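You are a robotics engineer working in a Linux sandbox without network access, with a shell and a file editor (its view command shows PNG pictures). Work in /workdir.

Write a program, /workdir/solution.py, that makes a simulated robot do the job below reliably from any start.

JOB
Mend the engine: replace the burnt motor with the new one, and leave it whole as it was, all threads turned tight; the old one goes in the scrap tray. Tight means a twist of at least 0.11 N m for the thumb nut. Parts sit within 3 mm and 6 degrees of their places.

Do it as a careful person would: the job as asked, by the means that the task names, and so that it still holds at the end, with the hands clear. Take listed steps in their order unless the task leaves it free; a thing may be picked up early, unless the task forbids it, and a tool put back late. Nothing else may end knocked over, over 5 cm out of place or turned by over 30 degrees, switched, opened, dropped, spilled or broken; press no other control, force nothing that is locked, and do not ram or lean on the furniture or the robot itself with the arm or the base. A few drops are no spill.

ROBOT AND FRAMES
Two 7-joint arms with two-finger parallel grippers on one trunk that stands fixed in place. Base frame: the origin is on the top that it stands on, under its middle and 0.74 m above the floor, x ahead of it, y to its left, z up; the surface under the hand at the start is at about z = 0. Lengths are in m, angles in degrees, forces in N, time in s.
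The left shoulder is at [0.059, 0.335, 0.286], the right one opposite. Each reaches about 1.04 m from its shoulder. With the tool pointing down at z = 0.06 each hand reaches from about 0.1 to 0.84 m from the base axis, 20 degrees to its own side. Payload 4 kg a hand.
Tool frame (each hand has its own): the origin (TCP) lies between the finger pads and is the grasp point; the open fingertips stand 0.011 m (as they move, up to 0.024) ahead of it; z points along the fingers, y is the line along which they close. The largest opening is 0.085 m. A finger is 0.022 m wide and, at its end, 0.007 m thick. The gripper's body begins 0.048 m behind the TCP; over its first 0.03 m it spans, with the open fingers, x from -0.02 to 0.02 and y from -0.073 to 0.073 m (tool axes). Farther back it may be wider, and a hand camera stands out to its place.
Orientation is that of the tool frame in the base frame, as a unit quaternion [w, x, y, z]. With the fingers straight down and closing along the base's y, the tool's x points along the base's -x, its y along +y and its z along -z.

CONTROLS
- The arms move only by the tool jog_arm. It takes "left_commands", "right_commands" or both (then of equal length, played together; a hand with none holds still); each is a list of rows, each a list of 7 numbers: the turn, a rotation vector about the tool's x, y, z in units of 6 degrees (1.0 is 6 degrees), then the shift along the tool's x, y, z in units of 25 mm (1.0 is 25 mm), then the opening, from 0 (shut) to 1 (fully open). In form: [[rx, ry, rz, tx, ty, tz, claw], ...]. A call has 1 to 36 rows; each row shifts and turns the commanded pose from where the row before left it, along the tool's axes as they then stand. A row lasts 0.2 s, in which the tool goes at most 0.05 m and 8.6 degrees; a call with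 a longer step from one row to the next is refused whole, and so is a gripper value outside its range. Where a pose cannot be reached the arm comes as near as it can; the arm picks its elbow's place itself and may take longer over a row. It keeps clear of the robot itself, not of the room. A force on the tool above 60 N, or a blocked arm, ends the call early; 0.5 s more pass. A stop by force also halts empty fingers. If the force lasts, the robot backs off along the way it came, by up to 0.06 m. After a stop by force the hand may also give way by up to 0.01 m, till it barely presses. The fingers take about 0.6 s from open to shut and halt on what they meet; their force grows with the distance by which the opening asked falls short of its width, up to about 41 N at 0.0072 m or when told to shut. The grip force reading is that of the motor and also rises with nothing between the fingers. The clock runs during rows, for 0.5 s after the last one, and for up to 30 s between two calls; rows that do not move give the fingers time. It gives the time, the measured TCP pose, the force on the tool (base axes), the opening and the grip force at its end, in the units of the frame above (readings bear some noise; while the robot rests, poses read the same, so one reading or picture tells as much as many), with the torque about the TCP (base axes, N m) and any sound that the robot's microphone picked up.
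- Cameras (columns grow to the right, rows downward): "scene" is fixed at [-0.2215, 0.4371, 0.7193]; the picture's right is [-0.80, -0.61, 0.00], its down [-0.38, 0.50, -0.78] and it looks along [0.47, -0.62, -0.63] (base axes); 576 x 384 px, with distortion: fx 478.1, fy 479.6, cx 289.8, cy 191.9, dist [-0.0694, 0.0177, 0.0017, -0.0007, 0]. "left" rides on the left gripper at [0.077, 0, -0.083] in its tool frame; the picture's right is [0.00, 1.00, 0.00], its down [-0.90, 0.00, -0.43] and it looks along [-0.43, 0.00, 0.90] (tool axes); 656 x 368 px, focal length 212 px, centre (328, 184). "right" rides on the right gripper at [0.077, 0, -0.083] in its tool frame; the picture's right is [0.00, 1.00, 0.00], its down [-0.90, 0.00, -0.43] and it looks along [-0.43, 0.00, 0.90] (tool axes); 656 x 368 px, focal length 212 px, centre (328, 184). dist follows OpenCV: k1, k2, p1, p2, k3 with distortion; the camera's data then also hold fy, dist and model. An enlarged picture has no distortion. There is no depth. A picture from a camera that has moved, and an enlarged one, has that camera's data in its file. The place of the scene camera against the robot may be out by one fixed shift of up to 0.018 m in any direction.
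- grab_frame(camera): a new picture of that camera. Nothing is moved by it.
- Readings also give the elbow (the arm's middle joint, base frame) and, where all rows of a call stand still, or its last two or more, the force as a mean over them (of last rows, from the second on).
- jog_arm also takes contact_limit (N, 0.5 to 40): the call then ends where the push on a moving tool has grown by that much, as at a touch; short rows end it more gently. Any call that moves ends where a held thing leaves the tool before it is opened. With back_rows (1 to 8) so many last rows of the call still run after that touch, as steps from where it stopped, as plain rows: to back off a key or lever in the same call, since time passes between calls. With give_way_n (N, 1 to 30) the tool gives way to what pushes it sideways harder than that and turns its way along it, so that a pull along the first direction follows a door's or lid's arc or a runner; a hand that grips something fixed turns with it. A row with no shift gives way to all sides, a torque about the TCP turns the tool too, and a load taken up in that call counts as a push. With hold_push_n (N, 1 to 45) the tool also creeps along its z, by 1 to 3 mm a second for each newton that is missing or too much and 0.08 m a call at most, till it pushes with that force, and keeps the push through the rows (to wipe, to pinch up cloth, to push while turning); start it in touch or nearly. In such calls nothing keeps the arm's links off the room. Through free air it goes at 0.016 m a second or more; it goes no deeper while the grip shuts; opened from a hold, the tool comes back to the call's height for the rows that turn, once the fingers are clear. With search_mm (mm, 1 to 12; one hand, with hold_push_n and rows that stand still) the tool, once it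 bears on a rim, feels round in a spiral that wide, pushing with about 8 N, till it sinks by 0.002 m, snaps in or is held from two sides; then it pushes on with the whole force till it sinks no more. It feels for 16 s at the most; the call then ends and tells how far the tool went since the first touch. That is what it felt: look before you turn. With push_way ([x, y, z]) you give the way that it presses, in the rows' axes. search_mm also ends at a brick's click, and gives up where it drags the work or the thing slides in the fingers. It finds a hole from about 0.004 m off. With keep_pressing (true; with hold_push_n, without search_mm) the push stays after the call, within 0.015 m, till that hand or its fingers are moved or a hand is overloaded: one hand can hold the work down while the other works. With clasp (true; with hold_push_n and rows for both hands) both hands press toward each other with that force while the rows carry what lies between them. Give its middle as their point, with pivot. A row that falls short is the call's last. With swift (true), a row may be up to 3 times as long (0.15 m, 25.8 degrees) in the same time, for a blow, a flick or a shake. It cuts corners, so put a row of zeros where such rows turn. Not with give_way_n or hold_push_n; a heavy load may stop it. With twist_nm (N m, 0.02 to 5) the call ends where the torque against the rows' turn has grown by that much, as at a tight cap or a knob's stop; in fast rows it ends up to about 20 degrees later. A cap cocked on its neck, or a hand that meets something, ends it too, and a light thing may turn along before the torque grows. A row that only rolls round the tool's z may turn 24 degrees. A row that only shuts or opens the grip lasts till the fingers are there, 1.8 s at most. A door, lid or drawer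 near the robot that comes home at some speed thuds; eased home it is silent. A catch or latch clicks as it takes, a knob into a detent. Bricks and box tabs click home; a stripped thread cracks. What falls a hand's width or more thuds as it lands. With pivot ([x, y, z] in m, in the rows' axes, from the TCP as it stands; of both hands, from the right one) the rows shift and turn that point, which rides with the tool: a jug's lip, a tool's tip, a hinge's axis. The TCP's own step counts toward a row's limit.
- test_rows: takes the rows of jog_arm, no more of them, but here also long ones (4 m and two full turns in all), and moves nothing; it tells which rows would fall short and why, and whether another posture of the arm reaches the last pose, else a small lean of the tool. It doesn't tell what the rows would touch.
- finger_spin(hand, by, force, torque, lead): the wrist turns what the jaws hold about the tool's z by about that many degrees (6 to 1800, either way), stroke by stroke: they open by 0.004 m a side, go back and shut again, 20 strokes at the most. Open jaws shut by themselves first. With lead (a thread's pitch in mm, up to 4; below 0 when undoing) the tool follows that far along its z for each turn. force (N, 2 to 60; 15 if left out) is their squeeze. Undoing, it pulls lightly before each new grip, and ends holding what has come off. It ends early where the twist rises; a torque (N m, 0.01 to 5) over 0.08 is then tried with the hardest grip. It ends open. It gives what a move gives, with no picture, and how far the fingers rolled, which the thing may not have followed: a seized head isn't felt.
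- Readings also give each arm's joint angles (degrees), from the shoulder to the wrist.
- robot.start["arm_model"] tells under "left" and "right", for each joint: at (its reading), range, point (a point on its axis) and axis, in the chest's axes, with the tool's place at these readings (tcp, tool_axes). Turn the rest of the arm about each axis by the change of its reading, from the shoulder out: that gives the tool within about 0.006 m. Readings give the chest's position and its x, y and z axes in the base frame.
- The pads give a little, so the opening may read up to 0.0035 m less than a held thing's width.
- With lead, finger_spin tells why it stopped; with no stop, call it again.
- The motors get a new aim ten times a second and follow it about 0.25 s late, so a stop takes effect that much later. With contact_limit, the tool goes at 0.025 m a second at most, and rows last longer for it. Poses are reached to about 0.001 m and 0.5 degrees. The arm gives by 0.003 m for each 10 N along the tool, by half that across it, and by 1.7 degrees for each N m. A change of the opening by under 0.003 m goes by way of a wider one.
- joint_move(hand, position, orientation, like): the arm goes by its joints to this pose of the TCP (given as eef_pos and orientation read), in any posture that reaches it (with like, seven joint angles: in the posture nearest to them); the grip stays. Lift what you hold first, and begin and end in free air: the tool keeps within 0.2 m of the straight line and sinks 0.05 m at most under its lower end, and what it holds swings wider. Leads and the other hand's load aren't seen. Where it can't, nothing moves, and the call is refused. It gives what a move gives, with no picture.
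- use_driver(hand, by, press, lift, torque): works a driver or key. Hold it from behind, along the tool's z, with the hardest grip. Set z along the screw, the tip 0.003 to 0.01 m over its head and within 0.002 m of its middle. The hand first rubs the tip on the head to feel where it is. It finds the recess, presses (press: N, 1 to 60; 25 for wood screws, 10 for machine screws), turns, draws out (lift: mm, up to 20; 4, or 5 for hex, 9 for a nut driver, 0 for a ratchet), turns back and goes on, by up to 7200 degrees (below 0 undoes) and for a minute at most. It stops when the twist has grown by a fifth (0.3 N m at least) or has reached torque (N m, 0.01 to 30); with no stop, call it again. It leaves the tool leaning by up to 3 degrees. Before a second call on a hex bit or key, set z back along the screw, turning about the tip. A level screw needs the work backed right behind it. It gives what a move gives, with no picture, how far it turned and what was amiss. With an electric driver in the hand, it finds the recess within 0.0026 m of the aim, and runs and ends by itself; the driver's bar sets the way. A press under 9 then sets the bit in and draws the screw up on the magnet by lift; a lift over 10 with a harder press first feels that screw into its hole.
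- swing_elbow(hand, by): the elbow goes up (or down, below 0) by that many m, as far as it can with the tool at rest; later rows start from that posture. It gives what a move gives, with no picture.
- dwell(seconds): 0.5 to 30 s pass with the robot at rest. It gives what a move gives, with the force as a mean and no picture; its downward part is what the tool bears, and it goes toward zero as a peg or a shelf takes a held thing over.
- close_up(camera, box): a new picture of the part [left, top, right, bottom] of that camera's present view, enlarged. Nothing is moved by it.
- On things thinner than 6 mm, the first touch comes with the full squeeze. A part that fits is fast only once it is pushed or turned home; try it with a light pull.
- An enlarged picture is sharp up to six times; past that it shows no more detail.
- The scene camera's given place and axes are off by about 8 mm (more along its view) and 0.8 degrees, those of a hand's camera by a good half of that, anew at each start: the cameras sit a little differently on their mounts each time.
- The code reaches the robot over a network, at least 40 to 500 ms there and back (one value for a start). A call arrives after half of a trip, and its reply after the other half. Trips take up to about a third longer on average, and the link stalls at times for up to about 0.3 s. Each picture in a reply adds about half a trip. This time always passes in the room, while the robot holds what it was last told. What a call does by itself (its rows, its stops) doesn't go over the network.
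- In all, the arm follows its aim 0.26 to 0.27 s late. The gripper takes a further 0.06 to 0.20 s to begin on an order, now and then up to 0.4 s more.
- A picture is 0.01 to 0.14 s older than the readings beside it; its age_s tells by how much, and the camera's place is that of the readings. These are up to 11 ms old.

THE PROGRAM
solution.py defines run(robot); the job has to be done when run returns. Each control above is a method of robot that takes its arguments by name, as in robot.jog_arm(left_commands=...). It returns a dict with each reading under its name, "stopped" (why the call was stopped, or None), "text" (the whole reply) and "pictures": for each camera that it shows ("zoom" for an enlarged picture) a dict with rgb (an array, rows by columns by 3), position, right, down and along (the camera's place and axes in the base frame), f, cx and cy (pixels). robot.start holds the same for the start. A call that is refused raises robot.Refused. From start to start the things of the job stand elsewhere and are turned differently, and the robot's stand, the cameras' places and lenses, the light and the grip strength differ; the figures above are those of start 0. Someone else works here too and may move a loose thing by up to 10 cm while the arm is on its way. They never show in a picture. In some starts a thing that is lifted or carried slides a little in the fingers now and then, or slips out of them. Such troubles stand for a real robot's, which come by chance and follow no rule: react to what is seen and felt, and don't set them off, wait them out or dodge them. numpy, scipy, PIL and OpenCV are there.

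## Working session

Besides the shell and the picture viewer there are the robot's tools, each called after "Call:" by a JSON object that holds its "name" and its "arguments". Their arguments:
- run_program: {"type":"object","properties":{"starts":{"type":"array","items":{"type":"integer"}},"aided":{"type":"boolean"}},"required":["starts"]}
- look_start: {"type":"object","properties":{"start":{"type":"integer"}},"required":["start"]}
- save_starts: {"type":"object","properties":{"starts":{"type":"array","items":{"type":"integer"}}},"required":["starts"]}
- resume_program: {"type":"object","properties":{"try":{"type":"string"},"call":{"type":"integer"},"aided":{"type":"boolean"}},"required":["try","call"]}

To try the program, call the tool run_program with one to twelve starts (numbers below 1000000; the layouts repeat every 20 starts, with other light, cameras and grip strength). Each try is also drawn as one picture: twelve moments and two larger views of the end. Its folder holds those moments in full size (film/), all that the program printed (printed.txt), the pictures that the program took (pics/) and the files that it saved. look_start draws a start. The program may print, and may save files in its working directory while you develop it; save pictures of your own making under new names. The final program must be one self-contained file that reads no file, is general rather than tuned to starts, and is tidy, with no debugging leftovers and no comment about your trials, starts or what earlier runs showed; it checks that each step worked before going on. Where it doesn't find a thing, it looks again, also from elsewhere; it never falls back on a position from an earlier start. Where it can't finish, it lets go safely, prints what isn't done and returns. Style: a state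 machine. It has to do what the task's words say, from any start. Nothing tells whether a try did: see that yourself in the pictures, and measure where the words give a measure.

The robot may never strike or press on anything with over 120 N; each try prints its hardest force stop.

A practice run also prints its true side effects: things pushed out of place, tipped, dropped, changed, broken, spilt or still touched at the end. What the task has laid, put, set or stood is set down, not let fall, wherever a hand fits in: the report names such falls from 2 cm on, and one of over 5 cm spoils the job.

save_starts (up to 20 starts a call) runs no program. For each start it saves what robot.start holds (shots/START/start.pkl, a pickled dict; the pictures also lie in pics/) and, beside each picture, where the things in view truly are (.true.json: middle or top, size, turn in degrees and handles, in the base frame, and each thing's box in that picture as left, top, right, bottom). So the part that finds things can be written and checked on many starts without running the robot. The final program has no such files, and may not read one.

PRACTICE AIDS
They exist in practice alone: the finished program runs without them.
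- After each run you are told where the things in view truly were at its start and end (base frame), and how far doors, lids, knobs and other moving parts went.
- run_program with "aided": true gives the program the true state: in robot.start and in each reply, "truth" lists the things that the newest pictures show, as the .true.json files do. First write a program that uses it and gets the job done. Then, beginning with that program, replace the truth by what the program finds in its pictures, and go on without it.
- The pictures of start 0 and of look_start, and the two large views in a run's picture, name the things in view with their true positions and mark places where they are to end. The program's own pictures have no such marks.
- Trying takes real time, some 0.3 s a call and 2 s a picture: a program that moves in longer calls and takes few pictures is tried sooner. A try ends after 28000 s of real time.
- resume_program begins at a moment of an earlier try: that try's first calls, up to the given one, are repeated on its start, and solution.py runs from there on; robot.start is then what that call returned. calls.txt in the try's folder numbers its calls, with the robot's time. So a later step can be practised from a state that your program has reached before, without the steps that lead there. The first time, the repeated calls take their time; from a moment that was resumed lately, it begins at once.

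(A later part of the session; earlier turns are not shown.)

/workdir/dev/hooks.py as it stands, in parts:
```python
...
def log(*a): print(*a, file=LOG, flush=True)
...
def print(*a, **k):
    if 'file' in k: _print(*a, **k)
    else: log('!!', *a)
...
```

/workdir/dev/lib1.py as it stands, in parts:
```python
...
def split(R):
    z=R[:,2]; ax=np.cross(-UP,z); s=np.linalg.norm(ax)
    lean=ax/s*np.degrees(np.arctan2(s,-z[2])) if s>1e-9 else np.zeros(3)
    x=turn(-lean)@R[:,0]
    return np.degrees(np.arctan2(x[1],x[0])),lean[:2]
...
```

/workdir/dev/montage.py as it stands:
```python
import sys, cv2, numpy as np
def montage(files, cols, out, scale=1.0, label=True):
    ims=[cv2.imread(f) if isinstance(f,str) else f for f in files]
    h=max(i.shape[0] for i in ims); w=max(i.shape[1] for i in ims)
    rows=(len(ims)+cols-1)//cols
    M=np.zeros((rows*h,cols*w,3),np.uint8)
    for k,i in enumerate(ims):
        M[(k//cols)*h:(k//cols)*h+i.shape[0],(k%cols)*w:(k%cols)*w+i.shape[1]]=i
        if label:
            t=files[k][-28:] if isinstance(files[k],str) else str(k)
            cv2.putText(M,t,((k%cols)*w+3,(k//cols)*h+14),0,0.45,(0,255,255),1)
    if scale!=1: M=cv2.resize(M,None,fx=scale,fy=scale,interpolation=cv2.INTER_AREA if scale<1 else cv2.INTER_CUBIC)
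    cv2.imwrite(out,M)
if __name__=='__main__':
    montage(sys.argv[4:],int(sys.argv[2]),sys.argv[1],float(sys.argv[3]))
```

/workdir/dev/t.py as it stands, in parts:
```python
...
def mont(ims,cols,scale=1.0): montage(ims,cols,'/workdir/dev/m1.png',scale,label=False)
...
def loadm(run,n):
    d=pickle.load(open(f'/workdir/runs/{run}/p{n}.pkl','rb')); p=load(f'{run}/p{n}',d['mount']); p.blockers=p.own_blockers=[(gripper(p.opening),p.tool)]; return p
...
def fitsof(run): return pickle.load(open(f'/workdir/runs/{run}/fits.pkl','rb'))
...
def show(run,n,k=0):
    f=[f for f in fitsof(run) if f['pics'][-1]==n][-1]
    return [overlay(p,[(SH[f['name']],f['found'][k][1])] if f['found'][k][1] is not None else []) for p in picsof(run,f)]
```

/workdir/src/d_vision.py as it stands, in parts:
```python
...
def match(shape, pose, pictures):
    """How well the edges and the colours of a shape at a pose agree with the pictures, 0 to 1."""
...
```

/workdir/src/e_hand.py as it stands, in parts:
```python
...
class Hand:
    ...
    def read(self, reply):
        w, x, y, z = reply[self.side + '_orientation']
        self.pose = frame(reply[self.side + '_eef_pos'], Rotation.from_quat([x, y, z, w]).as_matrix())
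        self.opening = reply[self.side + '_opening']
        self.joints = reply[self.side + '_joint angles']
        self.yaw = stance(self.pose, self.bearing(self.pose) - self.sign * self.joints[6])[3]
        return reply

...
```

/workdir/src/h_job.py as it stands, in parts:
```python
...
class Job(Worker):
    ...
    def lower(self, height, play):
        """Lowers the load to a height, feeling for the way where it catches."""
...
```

Call:
{"name": "run_program", "arguments": {"starts": [0,2,3,5,7,9,10,11,12,13,16,18], "aided": true}}

```text
start 0: the program ran to its end; ended at 712 s after 420 calls; force stops 0; side effects: engine nut0 is still touched; picture: runs/015_start0/film.png
truly, at the start (base frame, m): new motor middle [0.271, 0.145, 0.018], turned 155.0 degrees; engine body middle [0.18, 0.052, 0.085], turned -90.0 degrees; thumb nut middle [0.18, 0.067, 0.114], turned -90.0 degrees; thumb nut middle [0.18, -0.029, 0.114], turned -90.0 degrees; scrap tray inside top [0.18, -0.13, 0.013], turned -90.0 degrees; engine leaflet middle [0.442, -0.003, 0.133], turned -84.0 degrees; scrap tray middle [0.18, -0.13, 0.019], turned -90.0 degrees; engine chassis middle [0.18, 0.05, 0.062], turned -90.0 degrees
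truly, at the end (base frame, m): circuit board middle [0.18, 0.017, 0.092], turned -88.0 degrees; engine body middle [0.178, 0.051, 0.085], turned -88.0 degrees; thumb nut middle [0.179, 0.065, 0.118], turned 142.0 degrees; thumb nut middle [0.468, 0.381, 0.008], turned -67.0 degrees; burnt motor middle [0.18, -0.131, 0.026], turned -89.0 degrees; scrap tray inside top [0.18, -0.13, 0.013], turned -90.0 degrees; engine chassis middle [0.179, 0.048, 0.062], turned -89.0 degrees; service board middle [0.18, 0.05, 0.011], turned -90.0 degrees; scrap tray middle [0.18, -0.13, 0.019], turned -90.0 degrees; engine leaflet middle [0.442, -0.003, 0.133], turned -84.0 degrees; blue plug middle [0.426, -0.509, 0.007], turned -90.0 degrees; blue plug middle [0.426, -0.455, 0.007], turned -90.0 degrees; purple plug middle [0.426, -0.561, 0.007], turned -90.0 degrees; blue lead middle [0.301, -0.482, 0.003]; purple plug middle [0.426, -0.615, 0.007], turned -90.0 degrees; purple lead middle [0.301, -0.588, 0.003]

start 2: the program ran to its end; ended at 776 s after 426 calls; force stops 0; side effects: none; picture: runs/015_start2/film.png
truly, at the start (base frame, m): new motor middle [0.287, 0.147, 0.012], turned 74.0 degrees; engine body middle [0.18, -0.048, 0.085], turned -90.0 degrees; thumb nut middle [0.18, -0.033, 0.114], turned -90.0 degrees; thumb nut middle [0.18, -0.129, 0.114], turned -90.0 degrees; scrap tray inside top [0.18, -0.23, 0.013], turned -90.0 degrees; engine leaflet middle [0.469, -0.014, 0.133], turned -107.0 degrees; blue plug middle [0.426, -0.555, 0.007], turned -90.0 degrees; scrap tray middle [0.18, -0.23, 0.019], turned -90.0 degrees; blue plug middle [0.426, -0.609, 0.007], turned -90.0 degrees; blue lead middle [0.301, -0.582, 0.003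]
truly, at the end (base frame, m): new motor middle [0.283, 0.143, 0.012], turned 80.0 degrees; motor clamp middle [0.409, 0.379, 0.008], turned -90.0 degrees; ballast block middle [0.234, 0.017, 0.015], turned -90.0 degrees; engine body middle [0.324, 0.164, 0.025], turned -87.0 degrees; thumb nut middle [0.417, 0.277, 0.008], turned -73.0 degrees; thumb nut middle [0.469, 0.279, 0.008], turned -64.0 degrees; burnt motor middle [0.179, -0.227, 0.026], turned -90.0 degrees; scrap tray inside top [0.18, -0.23, 0.013], turned -90.0 degrees; engine leaflet middle [0.476, -0.017, 0.133], turned -109.0 degrees; engine chassis middle [0.18, -0.048, 0.062], turned -90.0 degrees; service board middle [0.18, -0.05, 0.011], turned -90.0 degrees; blue plug middle [0.426, -0.555, 0.007], turned -90.0 degrees; blue plug middle [0.426, -0.609, 0.007], turned -90.0 degrees; blue lead middle [0.301, -0.582, 0.003]; purple plug middle [0.426, -0.661, 0.007], turned -90.0 degrees; purple lead middle [0.301, -0.688, 0.003]

start 3: the program ran to its end; ended at 418 s after 258 calls; force stops 0; side effects: engine chassis tipped; engine chassis was pushed out of place; picture: runs/015_start3/film.png
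truly, at the start (base frame, m): new motor middle [0.275, 0.119, 0.018], turned 138.0 degrees; engine body middle [0.18, 0.052, 0.085], turned -90.0 degrees; thumb nut middle [0.18, 0.067, 0.114], turned -90.0 degrees; thumb nut middle [0.18, -0.029, 0.114], turned -90.0 degrees; scrap tray inside top [0.18, -0.13, 0.013], turned -90.0 degrees; engine leaflet middle [0.423, 0.048, 0.133], turned -91.0 degrees; engine chassis middle [0.18, 0.05, 0.062], turned -90.0 degrees; scrap tray middle [0.18, -0.13, 0.019], turned -90.0 degrees; service board middle [0.18, 0.05, 0.011], turned -90.0 degrees; blue plug middle [0.426, -0.455, 0.007], turned -90.0 degrees; blue plug middle [0.426, -0.509, 0.007], turned -90.0 degrees
truly, at the end (base frame, m): new motor middle [0.294, 0.137, 0.012], turned 137.0 degrees; engine body middle [0.299, 0.054, 0.045], turned -82.0 degrees; thumb nut middle [0.205, 0.17, 0.017], turned -6.0 degrees; thumb nut middle [0.47, 0.379, 0.008], turned -65.0 degrees; scrap tray inside top [0.18, -0.13, 0.013], turned -90.0 degrees; blue plug middle [0.426, -0.509, 0.007], turned -90.0 degrees; blue plug middle [0.426, -0.455, 0.007], turned -90.0 degrees; purple plug middle [0.426, -0.561, 0.007], turned -90.0 degrees; blue lead middle [0.301, -0.482, 0.003]; purple plug middle [0.426, -0.615, 0.007], turned -90.0 degrees; purple lead middle [0.301, -0.588, 0.003]; green plug middle [0.426, -0.667, 0.007], turned -90.0 degrees; green lead middle [0.301, -0.694, 0.003]; green plug middle [0.427, -0.721, 0.007], turned -90.0 degrees

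start 5: the program ran to its end; ended at 465 s after 266 calls; force stops 0; side effects: engine chassis tipped; engine chassis was pushed out of place; picture: runs/015_start5/film.png
truly, at the start (base frame, m): new motor middle [0.192, 0.224, 0.022], turned -173.0 degrees; engine body middle [0.18, 0.002, 0.085], turned -90.0 degrees; thumb nut middle [0.18, 0.017, 0.114], turned -90.0 degrees; thumb nut middle [0.18, -0.079, 0.114], turned -90.0 degrees; scrap tray inside top [0.18, -0.18, 0.013], turned -90.0 degrees; engine leaflet middle [0.449, -0.035, 0.133], turned -84.0 degrees; scrap tray middle [0.18, -0.18, 0.019], turned -90.0 degrees; engine chassis middle [0.18, 0.0, 0.062], turned -90.0 degrees; service board middle [0.18, 0.0, 0.011], turned -90.0 degrees
truly, at the end (base frame, m): new motor middle [0.192, 0.224, 0.022], turned -173.0 degrees; motor clamp middle [0.261, -0.031, 0.034], turned -84.0 degrees; ballast block middle [0.274, -0.03, 0.033], turned -84.0 degrees; circuit board middle [0.286, -0.03, 0.031], turned -84.0 degrees; engine body middle [0.308, 0.021, 0.037], turned -71.0 degrees; thumb nut middle [0.419, 0.326, 0.008], turned -65.0 degrees; burnt motor middle [0.249, -0.027, 0.022], turned -84.0 degrees; scrap tray inside top [0.18, -0.18, 0.013], turned -90.0 degrees; blue plug middle [0.426, -0.505, 0.007], turned -90.0 degrees; blue plug middle [0.426, -0.559, 0.007], turned -90.0 degrees; blue lead middle [0.301, -0.532, 0.003]; purple plug middle [0.426, -0.611, 0.007], turned -90.0 degrees; purple lead middle [0.301, -0.638, 0.003]; purple plug middle [0.426, -0.665, 0.007], turned -90.0 degrees; green plug middle [0.426, -0.717, 0.007], turned -90.0 degrees

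start 7: the program ran to its end; ended at 888 s after 476 calls; force stops 0; side effects: engine nut0 is still touched; picture: runs/015_start7/film.png
truly, at the start (base frame, m): new motor middle [0.247, 0.286, 0.013], turned -49.0 degrees; engine body middle [0.18, 0.002, 0.085], turned -90.0 degrees; thumb nut middle [0.18, 0.017, 0.114], turned -90.0 degrees; thumb nut middle [0.18, -0.079, 0.114], turned -90.0 degrees; scrap tray inside top [0.18, -0.18, 0.013], turned -90.0 degrees; engine leaflet middle [0.428, 0.007, 0.133], turned -75.0 degrees; engine chassis middle [0.18, 0.0, 0.062], turned -90.0 degrees; service board middle [0.18, 0.0, 0.011], turned -90.0 degrees; scrap tray middle [0.18, -0.18, 0.019], turned -90.0 degrees
truly, at the end (base frame, m): new motor middle [0.178, -0.033, 0.056], turned -90.0 degrees; circuit board middle [0.179, -0.034, 0.092], turned -90.0 degrees; engine body middle [0.178, -0.002, 0.085], turned -91.0 degrees; thumb nut middle [0.178, 0.015, 0.118], turned 137.0 degrees; thumb nut middle [0.469, 0.33, 0.008], turned 120.0 degrees; burnt motor middle [0.18, -0.181, 0.026], turned -90.0 degrees; scrap tray inside top [0.18, -0.18, 0.013], turned -90.0 degrees; engine chassis middle [0.178, -0.002, 0.062], turned -90.0 degrees; service board middle [0.18, 0.0, 0.011], turned -90.0 degrees; scrap tray middle [0.18, -0.18, 0.019], turned -90.0 degrees; engine leaflet middle [0.428, 0.007, 0.133], turned -75.0 degrees; blue plug middle [0.426, -0.505, 0.007], turned -90.0 degrees; blue plug middle [0.426, -0.559, 0.007], turned -90.0 degrees; blue lead middle [0.301, -0.532, 0.003]; purple plug middle [0.426, -0.611, 0.007], turned -90.0 degrees; purple lead middle [0.301, -0.638, 0.003]

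start 9: the program ran to its end; ended at 518 s after 272 calls; force stops 0; side effects: engine motor old was dropped, not set down; picture: runs/015_start9/film.png
truly, at the start (base frame, m): new motor middle [0.245, 0.168, 0.022], turned 82.0 degrees; engine body middle [0.18, -0.048, 0.085], turned -90.0 degrees; thumb nut middle [0.18, -0.033, 0.114], turned -90.0 degrees; thumb nut middle [0.18, -0.129, 0.114], turned -90.0 degrees; scrap tray inside top [0.18, -0.23, 0.013], turned -90.0 degrees; engine leaflet middle [0.469, -0.061, 0.133], turned -102.0 degrees; blue plug middle [0.426, -0.555, 0.007], turned -90.0 degrees; blue plug middle [0.426, -0.609, 0.007], turned -90.0 degrees; purple plug middle [0.426, -0.661, 0.007], turned -90.0 degrees; blue lead middle [0.301, -0.582, 0.003]; purple plug middle [0.426, -0.715, 0.007], turned -90.0 degrees; purple lead middle [0.301, -0.688, 0.003]
truly, at the end (base frame, m): new motor middle [0.245, 0.168, 0.022], turned 82.0 degrees; ballast block middle [0.462, 0.407, 0.006], turned -90.0 degrees; circuit board middle [0.52, 0.379, 0.006], turned -90.0 degrees; engine body middle [0.367, 0.284, 0.042], turned -93.0 degrees; thumb nut middle [0.478, 0.195, 0.008], turned 122.0 degrees; thumb nut middle [0.469, 0.278, 0.008], turned -51.0 degrees; burnt motor middle [0.165, -0.206, 0.034], turned -75.0 degrees; scrap tray inside top [0.18, -0.229, 0.013], turned -90.0 degrees; scrap tray middle [0.18, -0.229, 0.019], turned -90.0 degrees; engine chassis middle [0.18, -0.05, 0.062], turned -90.0 degrees; service board middle [0.18, -0.05, 0.011], turned -90.0 degrees; engine leaflet middle [0.469, -0.061, 0.133], turned -102.0 degrees; blue plug middle [0.426, -0.555, 0.007], turned -90.0 degrees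; blue plug middle [0.426, -0.609, 0.007], turned -90.0 degrees; blue lead middle [0.301, -0.582, 0.003]; purple plug middle [0.426, -0.661, 0.007], turned -90.0 degrees

start 10: the program ran to its end; ended at 1074 s after 697 calls; force stops 0; side effects: none; picture: runs/015_start10/film.png
truly, at the start (base frame, m): new motor middle [0.303, 0.145, 0.013], turned 76.0 degrees; engine body middle [0.18, 0.052, 0.085], turned -90.0 degrees; thumb nut middle [0.18, 0.067, 0.114], turned -90.0 degrees; thumb nut middle [0.18, -0.029, 0.114], turned -90.0 degrees; scrap tray inside top [0.18, -0.13, 0.013], turned -90.0 degrees; engine leaflet middle [0.448, 0.033, 0.133], turned -87.0 degrees; scrap tray middle [0.18, -0.13, 0.019], turned -90.0 degrees; engine chassis middle [0.18, 0.05, 0.062], turned -90.0 degrees; service board middle [0.18, 0.05, 0.011], turned -90.0 degrees
truly, at the end (base frame, m): new motor middle [0.179, 0.017, 0.056], turned -90.0 degrees; motor clamp middle [0.18, 0.016, 0.067], turned -90.0 degrees; ballast block middle [0.233, 0.029, 0.022], turned -81.0 degrees; circuit board middle [0.519, 0.478, 0.006], turned -90.0 degrees; engine body middle [0.615, 0.476, 0.042], turned -90.0 degrees; thumb nut middle [0.301, 0.074, 0.008], turned 78.0 degrees; burnt motor middle [0.178, -0.131, 0.026], turned -90.0 degrees; scrap tray inside top [0.18, -0.13, 0.013], turned -90.0 degrees; engine chassis middle [0.179, 0.048, 0.062], turned -90.0 degrees; service board middle [0.18, 0.05, 0.011], turned -90.0 degrees; scrap tray middle [0.18, -0.13, 0.019], turned -90.0 degrees; engine leaflet middle [0.448, 0.033, 0.133], turned -87.0 degrees; blue plug middle [0.426, -0.509, 0.007], turned -90.0 degrees; blue plug middle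 [0.426, -0.455, 0.007], turned -90.0 degrees; purple plug middle [0.426, -0.561, 0.007], turned -90.0 degrees; blue lead middle [0.301, -0.482, 0.003]

start 11: the program ran to its end; ended at 804 s after 569 calls; force stops 0; side effects: none; picture: runs/015_start11/film.png
truly, at the start (base frame, m): new motor middle [0.282, 0.128, 0.012], turned 90.0 degrees; engine body middle [0.18, -0.048, 0.085], turned -90.0 degrees; thumb nut middle [0.18, -0.033, 0.114], turned -90.0 degrees; thumb nut middle [0.18, -0.129, 0.114], turned -90.0 degrees; scrap tray inside top [0.18, -0.23, 0.013], turned -90.0 degrees; engine leaflet middle [0.42, -0.063, 0.133], turned -88.0 degrees; blue plug middle [0.426, -0.555, 0.007], turned -90.0 degrees; blue plug middle [0.426, -0.609, 0.007], turned -90.0 degrees; blue lead middle [0.301, -0.582, 0.003]; purple plug middle [0.426, -0.661, 0.007], turned -90.0 degrees; purple plug middle [0.426, -0.715, 0.007], turned -90.0 degrees
truly, at the end (base frame, m): new motor middle [0.18, -0.082, 0.056], turned -89.0 degrees; motor clamp middle [0.18, -0.082, 0.066], turned -90.0 degrees; ballast block middle [0.18, -0.083, 0.08], turned -89.0 degrees; circuit board middle [0.237, 0.024, 0.015], turned -91.0 degrees; engine body middle [0.615, 0.375, 0.042], turned -90.0 degrees; thumb nut middle [0.412, 0.249, 0.011], turned -8.0 degrees; burnt motor middle [0.179, -0.229, 0.026], turned -90.0 degrees; scrap tray inside top [0.18, -0.23, 0.013], turned -90.0 degrees; engine chassis middle [0.18, -0.051, 0.062], turned -89.0 degrees; service board middle [0.18, -0.05, 0.011], turned -90.0 degrees; engine leaflet middle [0.42, -0.063, 0.133], turned -88.0 degrees; scrap tray middle [0.18, -0.23, 0.019], turned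 -90.0 degrees; blue plug middle [0.426, -0.555, 0.007], turned -90.0 degrees; blue plug middle [0.426, -0.609, 0.007], turned -90.0 degrees; blue lead middle [0.301, -0.582, 0.003]; purple plug middle [0.426, -0.661, 0.007], turned -90.0 degrees

start 12: the program ran to its end; ended at 759 s after 446 calls; force stops 0; side effects: engine nut0 is still touched; picture: runs/015_start12/film.png
truly, at the start (base frame, m): new motor middle [0.297, -0.012, 0.013], turned -126.0 degrees; engine body middle [0.18, -0.048, 0.085], turned -90.0 degrees; thumb nut middle [0.18, -0.033, 0.114], turned -90.0 degrees; thumb nut middle [0.18, -0.129, 0.114], turned -90.0 degrees; scrap tray inside top [0.18, -0.23, 0.013], turned -90.0 degrees; engine leaflet middle [0.465, -0.019, 0.133], turned -93.0 degrees; blue plug middle [0.426, -0.555, 0.007], turned -90.0 degrees; blue plug middle [0.426, -0.609, 0.007], turned -90.0 degrees; purple plug middle [0.426, -0.661, 0.007], turned -90.0 degrees; blue lead middle [0.301, -0.582, 0.003]; purple plug middle [0.426, -0.715, 0.007], turned -90.0 degrees; purple lead middle [0.301, -0.688, 0.003]; green plug middle [0.427, -0.767, 0.007], turned -90.0 degrees; green plug middle [0.427, -0.821, 0.007], turned -90.0 degrees; green lead middle [0.301, -0.794, 0.003]
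truly, at the end (base frame, m): circuit board middle [0.179, -0.078, 0.092], turned -91.0 degrees; engine body middle [0.179, -0.046, 0.085], turned -91.0 degrees; thumb nut middle [0.178, -0.031, 0.118], turned 103.0 degrees; thumb nut middle [0.468, 0.28, 0.008], turned 115.0 degrees; burnt motor middle [0.181, -0.23, 0.026], turned -89.0 degrees; scrap tray inside top [0.18, -0.23, 0.013], turned -90.0 degrees; engine chassis middle [0.179, -0.048, 0.062], turned -91.0 degrees; service board middle [0.18, -0.05, 0.011], turned -90.0 degrees; scrap tray middle [0.18, -0.23, 0.019], turned -90.0 degrees; engine leaflet middle [0.465, -0.019, 0.133], turned -93.0 degrees; blue plug middle [0.426, -0.555, 0.007], turned -90.0 degrees; blue plug middle [0.426, -0.609, 0.007], turned -90.0 degrees; blue lead middle [0.301, -0.582, 0.003]; purple plug middle [0.426, -0.661, 0.007], turned -90.0 degrees; purple lead middle [0.301, -0.688, 0.003]; purple plug middle [0.426, -0.715, 0.007], turned -90.0 degrees

start 13: the program ran to its end; ended at 1071 s after 561 calls; force stops 0; side effects: none; picture: runs/015_start13/film.png
truly, at the start (base frame, m): new motor middle [0.267, 0.09, 0.019], turned 154.0 degrees; engine body middle [0.18, 0.052, 0.085], turned -90.0 degrees; thumb nut middle [0.18, 0.067, 0.114], turned -90.0 degrees; thumb nut middle [0.18, -0.029, 0.114], turned -90.0 degrees; scrap tray inside top [0.18, -0.13, 0.013], turned -90.0 degrees; engine leaflet middle [0.463, 0.074, 0.133], turned -74.0 degrees; scrap tray middle [0.18, -0.13, 0.019], turned -90.0 degrees
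truly, at the end (base frame, m): new motor middle [0.18, 0.019, 0.056], turned -89.0 degrees; ballast block middle [0.181, 0.017, 0.08], turned -90.0 degrees; circuit board middle [0.181, 0.018, 0.092], turned -90.0 degrees; engine body middle [0.314, 0.312, 0.025], turned -100.0 degrees; thumb nut middle [0.417, 0.38, 0.008], turned 108.0 degrees; thumb nut middle [0.468, 0.379, 0.008], turned 113.0 degrees; burnt motor middle [0.177, -0.13, 0.026], turned -90.0 degrees; scrap tray inside top [0.18, -0.13, 0.013], turned -90.0 degrees; engine leaflet middle [0.472, 0.073, 0.133], turned -76.0 degrees; engine chassis middle [0.18, 0.049, 0.062], turned -90.0 degrees; blue plug middle [0.426, -0.509, 0.007], turned -90.0 degrees; blue plug middle [0.426, -0.455, 0.007], turned -90.0 degrees; service board middle [0.18, 0.05, 0.011], turned -90.0 degrees; purple plug middle [0.426, -0.561, 0.007], turned -90.0 degrees; blue lead middle [0.301, -0.482, 0.003]; purple plug middle [0.426, -0.615, 0.007], turned -90.0 degrees

start 16: the program ran to its end; ended at 1119 s after 595 calls; force stops 0; side effects: none; picture: runs/015_start16/film.png
truly, at the start (base frame, m): new motor middle [0.314, 0.027, 0.013], turned -87.0 degrees; engine body middle [0.18, 0.052, 0.085], turned -90.0 degrees; thumb nut middle [0.18, 0.067, 0.114], turned -90.0 degrees; thumb nut middle [0.18, -0.029, 0.114], turned -90.0 degrees; scrap tray inside top [0.18, -0.13, 0.013], turned -90.0 degrees; engine leaflet middle [0.48, 0.04, 0.133], turned -87.0 degrees; scrap tray middle [0.18, -0.13, 0.019], turned -90.0 degrees; engine chassis middle [0.18, 0.05, 0.062], turned -90.0 degrees; service board middle [0.18, 0.05, 0.011], turned -90.0 degrees; blue plug middle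 [0.426, -0.455, 0.007], turned -90.0 degrees
truly, at the end (base frame, m): new motor middle [0.18, 0.019, 0.056], turned -89.0 degrees; engine body middle [0.18, 0.05, 0.085], turned -89.0 degrees; thumb nut middle [0.345, 0.214, 0.008], turned -143.0 degrees; thumb nut middle [0.471, 0.38, 0.008], turned -70.0 degrees; burnt motor middle [0.178, -0.13, 0.026], turned -90.0 degrees; scrap tray inside top [0.18, -0.13, 0.013], turned -90.0 degrees; engine leaflet middle [0.481, 0.04, 0.133], turned -87.0 degrees; engine chassis middle [0.179, 0.049, 0.062], turned -89.0 degrees; service board middle [0.18, 0.05, 0.011], turned -90.0 degrees; blue plug middle [0.426, -0.509, 0.007], turned -90.0 degrees; blue plug middle [0.426, -0.455, 0.007], turned -90.0 degrees; purple plug middle [0.426, -0.561, 0.007], turned -90.0 degrees; blue lead middle [0.301, -0.482, 0.003]; purple plug middle [0.426, -0.615, 0.007], turned -90.0 degrees; purple lead middle [0.301, -0.588, 0.003]; green plug middle [0.426, -0.667, 0.007], turned -90.0 degrees

start 18: the program ran to its end; ended at 1055 s after 692 calls; force stops 0; side effects: none; picture: runs/015_start18/film.png
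truly, at the start (base frame, m): new motor middle [0.05, 0.1, 0.013], turned -132.0 degrees; engine body middle [0.18, 0.052, 0.085], turned -90.0 degrees; thumb nut middle [0.18, 0.067, 0.114], turned -90.0 degrees; thumb nut middle [0.18, -0.029, 0.114], turned -90.0 degrees; scrap tray inside top [0.18, -0.13, 0.013], turned -90.0 degrees; engine leaflet middle [0.478, 0.1, 0.133], turned -85.0 degrees; scrap tray middle [0.18, -0.13, 0.019], turned -90.0 degrees; blue plug middle [0.426, -0.455, 0.007], turned -90.0 degrees; engine chassis middle [0.18, 0.05, 0.062], turned -90.0 degrees
truly, at the end (base frame, m): new motor middle [0.18, 0.021, 0.056], turned -90.0 degrees; motor clamp middle [0.18, 0.019, 0.066], turned -90.0 degrees; ballast block middle [0.18, 0.02, 0.08], turned -91.0 degrees; circuit board middle [0.242, 0.106, 0.015], turned -82.0 degrees; engine body middle [0.617, 0.473, 0.042], turned -90.0 degrees; burnt motor middle [0.177, -0.131, 0.026], turned -90.0 degrees; scrap tray inside top [0.18, -0.13, 0.013], turned -90.0 degrees; engine chassis middle [0.18, 0.051, 0.062], turned -90.0 degrees; engine leaflet middle [0.509, 0.107, 0.133], turned -93.0 degrees; service board middle [0.18, 0.05, 0.011], turned -90.0 degrees; scrap tray middle [0.18, -0.13, 0.019], turned -90.0 degrees; blue plug middle [0.426, -0.509, 0.007], turned -90.0 degrees; blue plug middle [0.426, -0.455, 0.007], turned -90.0 degrees; purple plug middle [0.426, -0.561, 0.007], turned -90.0 degrees; blue lead middle [0.301, -0.482, 0.003]; purple plug middle [0.426, -0.615, 0.007], turned -90.0 degrees
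```

```bash
cd /workdir; cat > dev/brief.py <<'E'
import sys,re,glob
for d in sorted(sum((glob.glob(f'/workdir/runs/{a}*') if '_' not in a else [f'/workdir/runs/{a}'] for a in sys.argv[1:] if a[0]!='-'),[])):
    out=[]; seen={}; last=''
    for l in open(d+'/log.txt'):
        l=l.rstrip()
        m=re.match(r'([A-Z_]+) (.*) #(\d+) t ([\d.]+)',l)
        if m:
            if m[1] not in('RECOVER','PLAN'):
                last=m[3]
                if '-a' in sys.argv: out.append(f"{m[1][:3].lower()}:{m[2][:3]}")
        elif l.startswith('!!'):
            l=l[3:]
            if 'staged: the' in l or l.startswith('Not done') and out and out[-1].startswith('[Not done'): continue
            l=l.replace('the hand did not get there','X').replace('STAGED DROP','DROP').replace('LAY_ASIDE','LAY').replace(' (left hand)','').replace('The engine is mended, both nuts are tight and the burnt motor is in the scrap tray.','MENDED')
            key=re.sub(r'\d','',l[:40]); seen[key]=seen.get(key,0)+1
            if seen[key]<=2 or 'DROP' in l: out.append('['+l[:75]+f' #{last}]')
        elif 'JOINT_MOVE' in l: out.append('JM')
        elif l.startswith('END') or 'Error' in l or 'REFUSED' in l: out.append(l[:150])
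    print(d.split('/')[-1],' '.join(out),[v for v in seen.values() if v>2] or '','\n')
E
python3 dev/brief.py 015
```

```text
015_start0 [DROP ballast block near [293. 236. 121.] #166] [PICK, clamp: the fingers met something on the way in #290] END 711.6  

015_start10 [DROP rear nut near [237. 171. 181.] #109] JM [DROP ballast block near [180.  19. 129.] #229] [PICK, ballast block: the hand was held back as it rose #229] [DROP ballast block near [187.  46. 157.] #259] [DROP clamp near [363. 388.  85.] #285] [LAY, clamp: it has slipped out of the fingers #285] [DROP burnt motor near [179.  16. 146.] #312] [PICK, burnt motor: it is not where it was #330] [SCRAP, burnt motor: the hand was held back as it rose #357] [FIT, new motor: X (stopped in row 10: the held thing left the tool; the com #423] [PICK, new motor: the hand was held back as it rose #449] [PICK, ballast block: the fingers met something on the way in #579] [PICK, ballast block: the fingers met something on the way in #599] [Not done: the ballast block is not known to be fitted. #695] END 1073.5 [6] 

015_start11 [DROP front nut near [415. 264. 130.] #62] [DROP circuit board near [520. 378.  18.] #166] [LAY, circuit board: the hand was held back as it rose #166] [DROP new motor near [332. 410.  60.] #293] [LAY, new motor: it has slipped out of the fingers #293] [DROP new motor near [286. 156. 140.] #330] JM [DROP circuit board near [229.   8. 155.] #453] [FIT, circuit board: it has slipped out of the fingers #453] [PICK, circuit board: there is no way to take hold of it #479] [PICK, circuit board: there is no way to take hold of it #494] [Not done: the circuit board is not known to be fitted. #567] END 804.4 [6] 

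015_start12 [DROP rear nut near [419. 279.  46.] #109] [LAY, rear nut: it has slipped out of the fingers #109] [DROP body near [613. 372.  52.] #138] [DROP clamp near [332. 288.  87.] #290] [DROP body near [614. 372.  66.] #398] [PICK, body: the hand was held back as it rose #398] END 758.9  

015_start13 [DROP rear nut near [418. 379.  16.] #113] [LAY, rear nut: the hand was held back as it rose #113] [DROP body near [492. 438. 130.] #133] [DROP ballast block near [315. 289. 155.] #179] [DROP burnt motor near [ 178. -132.  170.] #247] [SCRAP, burnt motor: it has slipped out of the fingers #247] [DROP burnt motor near [204. -74. 140.] #299] [SCRAP, burnt motor: it has slipped out of the fingers #299] [DROP new motor near [180.  17. 154.] #389] [FIT, new motor: it has slipped out of the fingers #389] [DROP new motor near [179.  18.  89.] #426] [FIT, new motor: it does not go down to its seat #426] [LAY, body: there is no place to set it down #549] [LAY, body: there is no place to set it down #550] [there is no place to set it down #556] [there is no place to set it down #556] [Not done: the body is not known to be fitted. #556] END 1071.0 [7] 

015_start16 [DROP circuit board near [520. 479.  29.] #149] [DROP clamp near [379. 420.  65.] #341] [DROP circuit board near [280. 148. 154.] #429] [DROP rear nut near [200. 100. 200.] #519] [DROP rear nut near [332. 199.  46.] #544] [PICK, rear nut: the hand was held back as it rose #544] [LAY, rear nut: there is no place to set it down #584] [LAY, rear nut: there is no place to set it down #585] [there is no place to set it down #590] [there is no place to set it down #590] [Not done: the rear nut is not known to be fitted. #590] END 1118.5 [7] 

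015_start18 JM JM [DROP circuit board near [452. 436. 103.] #158] [LAY, circuit board: it has slipped out of the fingers #158] [DROP new motor near [ 47.  98. 122.] #263] [LAY, new motor: the hand was held back as it rose #263] [DROP new motor near [315. 504.  45.] #303] [LAY, new motor: it has slipped out of the fingers #303] [DROP clamp near [238. 187. 133.] #393] [DROP clamp near [244. 190.  47.] #418] [PICK, clamp: the hand was held back as it rose #418] [DROP ballast block near [450. 502.  64.] #482] [DROP ballast block near [205.  77. 154.] #515] [FIT, ballast block: it has slipped out of the fingers #515] [PICK, circuit board: the fingers met something on the way in #569] [FIT, circuit board: X (stopped in row 14: the held thing left the tool; the #596] [PICK, circuit board: there is no way to take hold of it #620] [PICK, circuit board: there is no way to take hold of it #634] [Not done: the circuit board is not known to be fitted. #690] END 1055.4 [5] 

015_start2 [DROP body near [324. 190. 188.] #138] [DROP ballast block near [247.  41. 154.] #197] [DROP burnt motor near [ 178. -232.   77.] #274] [SCRAP, burnt motor: it did not come down on what was to bear it #274] [PICK, new motor: there is no way to take hold of it #319] [PICK, new motor: there is no way to take hold of it #334] [Not done: the new motor is not known to be fitted. #424] END 775.4 [8] 

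015_start3 [DROP front nut near [469. 378.  27.] #61] [DROP rear nut near [193. 185. 184.] #113] [DROP body near [179.  50. 174.] #131] [PICK, body: the hand was held back as it rose #131] [PICK, body: it is not where it was #154] [PICK, circuit board: it is not where it was #172] [FIND, circuit board: the circuit board is not to be seen #178] [FIND, circuit board: the circuit board is not to be seen #200] [Not done: the burnt motor is not known to be in the scrap tray. #256] END 418.0 [8] 

015_start5 [DROP front nut near [222.  -3. 155.] #58] [DROP body near [180.   0. 162.] #133] [PICK, body: the hand was held back as it rose #133] [PICK, circuit board: it is not where it was #184] [FIND, circuit board: the circuit board is not to be seen #190] [FIND, circuit board: the circuit board is not to be seen #230] [Not done: the burnt motor is not known to be in the scrap tray. #264] END 464.8 [8] 

015_start7 JM [DROP circuit board near [518. 431.  20.] #155] [LAY, circuit board: the hand was held back as it rose #155] [DROP ballast block near [393. 362.  96.] #175] [LAY, ballast block: it has slipped out of the fingers #175] END 888.1  

015_start9 [DROP body near [388. 264. 179.] #126] [DROP ballast block near [181. -81. 140.] #165] [PICK, ballast block: the hand was held back as it rose #165] [DROP ballast block near [462. 410.  41.] #196] [DROP burnt motor near [ 181. -231.  141.] #234] [SCRAP, burnt motor: it has slipped out of the fingers #234] [LAY, burnt motor: there is no place to set it down #260] [LAY, burnt motor: there is no place to set it down #261] [there is no place to set it down #267] [there is no place to set it down #267] [Not done: the burnt motor is not known to be in the scrap tray. #267] END 518.0 [8] 
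```

```bash
cd /workdir && for s in 3 5; do grep -A16 "STAGED DROP body" runs/015_start$s/log.txt | grep -v "FIT\|test_rows" | cut -c1-190; grep -B3 "STAGED DROP body" runs/015_start$s/log.txt | head -3| cut -c1-150; done; cat > dev/x1.py <<'E'
exec(open('/workdir/dev/t.py').read())
ims=[]
for r,n0 in (('015_start3',131),('015_start5',133)):
    F=[f for f in fitsof(r) if f['pics'][-1]>n0][:3]
    for f in F: ims+=show(r,f['pics'][-1])[:1]; print(f['who'],f['name'],f['pics'],round(f['found'][0][0],2),[(t['centre'],t['yaw'],t['tilt']) for t in loadm(r,f['pics'][0]).truth if t['name'] in('engine body','engine chassis')])
mont(ims,3,0.66)
E
python3 dev/x1.py
```

```text
!! STAGED DROP body near [179.  50. 174.]
    #140 278.7 l 17r w0 {'contact_limit': 7} at [178.5  50.1 189. ] [-89.2  -0.3  -0.2] f[-1.2, 0.8, 0.0] tz0.01 o0.3 q[110, 10, 49, 123, -10, 50, 35] staged: the held thing left the tool
!! PICK, body: the hand was held back as it rose
  HOLD 0.042 True [-30.4   0.   60.4] [ 0.  0. -0.]
RECOVER body #140 t 278.7
    #141 279.5 l 1r w0  at [178.5  50.1 189. ] [-89.2  -0.3  -0.2] f[-0.5, 0.0, -1.0] tz0.02 o0.3 q[110, 10, 49, 123, -10, 50, 35] 
    #142 281.9 l 9r w0 {'contact_limit': 7} at [178.6  50.2 234.3] [-89.2  -0.3  -0.2] f[-0.2, -0.4, 0.0] tz0.0 o0.3 q[112, 5, 49, 118, -4, 59, 28] 
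FIND body #142 t 281.9
    #145 283.3 l 2r w85  at [228.7  52.3 238.7] [-89.6   0.2   0.1] f[0.6, -0.6, -0.3] tz0.0 o84.6 q[103, 9, 51, 114, -8, 61, 41] 
    #149 299.8 l 3r w85  at [200.8  62.4 158.9] [-89.6   0.3   0. ] f[-0.2, 0.3, 0.7] tz-0.01 o84.6 q[103, 15, 49, 126, -16, 46, 46] 
    #153 301.4 l 3r w85  at [103.1  60.2 158.7] [-89.6  -0.2  -0.3] f[-0.2, -0.3, -0.7] tz0.01 o84.6 q[120, 10, 45, 131, -10, 42, 21] 
PICK body #154 t 301.4
    #157 309.6 l 25r w79  at [167.8  66.8 133.5] [-269.8    0.2    0. ] f[-1.2, 0.0, -0.2] tz0.01 o79.0 q[128, 38, 89, 132, -46, 58, -100] 
!! PICK, body: it is not where it was
    #136 271.0 l 9r w58 {'contact_limit': 6} at [179.7  52.  104.1] [-89.   -0.    0.3] f[0.0, 0.2, 0.1] tz-0.01 o58.0 q[98, 22, 40, 130, -26, 35, 51]
    #137 271.8 l 1r w58  at [179.3  50.2 103.2] [-88.9  -0.2  -0.4] f[0.1, -0.4, 0.5] tz-0.02 o58.0 q[98, 23, 40, 131, -26, 34, 50] 
    #138 273.5 l 1r w0  at [179.3  50.  103.8] [-89.2  -0.1  -0.2] f[-0.1, -0.4, -0.6] tz-0.05 o42.1 q[98, 22, 40, 130, -26, 34, 50] 
!! STAGED DROP body near [180.   0. 162.]
    #142 313.4 l 17r w0 {'contact_limit': 7} at [180.    0.7 182.4] [-89.8  -0.4   0.2] f[-0.1, -1.0, -0.1] tz-0.01 o0.0 q[59, 15, -12, 115, 4, 50, 16] staged: the held thing left the tool
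!! PICK, body: the hand was held back as it rose
  HOLD 0.042 True [-30.6   0.   59.4] [ 0.  0. -0.]
RECOVER body #142 t 313.4
    #143 314.3 l 1r w0  at [180.    0.7 182.4] [-89.8  -0.4   0.2] f[0.8, -0.7, -0.8] tz0.0 o0.0 q[59, 15, -12, 115, 4, 50, 16] 
    #144 316.8 l 9r w0 {'contact_limit': 7} at [179.1  -0.1 228.7] [-89.8  -0.4   0.2] f[0.7, -0.2, 0.4] tz-0.01 o0.0 q[59, 11, -13, 110, 3, 59, 17] 
FIND body #144 t 316.8
    #147 318.4 l 2r w85  at [131.2   3.3 239.1] [-89.7  -0.2  -0.2] f[-0.3, 0.2, -0.2] tz0.01 o85.5 q[64, 9, -16, 111, 3, 61, 9] 
    #151 336.4 l 3r w85  at [164.4  19.6 158.7] [-90.2   0.3   0.2] f[0.6, 1.1, -0.8] tz0.02 o85.5 q[60, 16, -14, 120, 5, 45, 13] 
    #155 338.5 l 3r w85  at [267.1  17.8 158.5] [-89.8   0.2   0.3] f[-0.5, -0.1, 0.7] tz0.04 o85.5 q[49, 21, -10, 112, 4, 48, 29] 
    #159 342.1 l 1r w85  at [278.1 -11.5 146.7] [-89.7  -0.2  -0.3] f[0.3, 0.1, -0.9] tz-0.01 o85.5 q[51, 25, -9, 108, 5, 47, 27] 
    #163 344.2 l 3r w85  at [177.5 -11.7 148.2] [-90.2  -0.   -0.2] f[0.4, -0.7, -1.2] tz-0.03 o85.5 q[62, 20, -12, 116, 6, 45, 13] 
    #167 348.0 l 3r w85  at [258.5  38.2 147.1] [-90.2  -0.1   0.1] f[0.7, 0.3, -0.2] tz0.0 o85.5 q[47, 19, -10, 117, 5, 44, 30] 
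    #138 305.2 l 9r w58 {'contact_limit': 6} at [178.6   1.2 104.1] [-90.   -0.2  -0.1] f[0.4, -0.2, -0.1] tz0.03 o58.9 q[62, 24, -10, 121, 7, 35, 13]
    #139 306.2 l 1r w58  at [180.    0.  102.5] [-90.   -0.2  -0.1] f[0.2, 0.1, 0.6] tz0.0 o58.9 q[62, 24, -10, 121, 7, 35, 13] 
    #140 307.8 l 1r w0  at [179.9   0.  102.3] [-90.   -0.2  -0.1] f[0.1, 0.1, -0.3] tz0.03 o42.1 q[62, 24, -10, 121, 7, 35, 13] 
confirm body [135] 0.82 [([0.181, 0.053, 0.085], -90.0, 0), ([0.18, 0.051, 0.062], -90.0, 0)]
sightings body [146] 0.68 [([0.179, 0.062, 0.106], -88.0, 13), ([0.18, 0.051, 0.062], -90.0, 0)]
inspect body [150, 154] 0.4 [([0.179, 0.062, 0.106], -88.0, 13), ([0.18, 0.051, 0.062], -90.0, 0)]
confirm body [137] 0.78 [([0.18, 0.003, 0.085], -90.0, 0), ([0.18, 0.001, 0.062], -90.0, 0)]
sightings body [148] 0.54 [([0.18, 0.024, 0.12], -89.0, 22), ([0.18, 0.001, 0.062], -90.0, 0)]
inspect body [152, 156] 0.28 [([0.18, 0.024, 0.12], -89.0, 22), ([0.18, 0.001, 0.062], -90.0, 0)]
```

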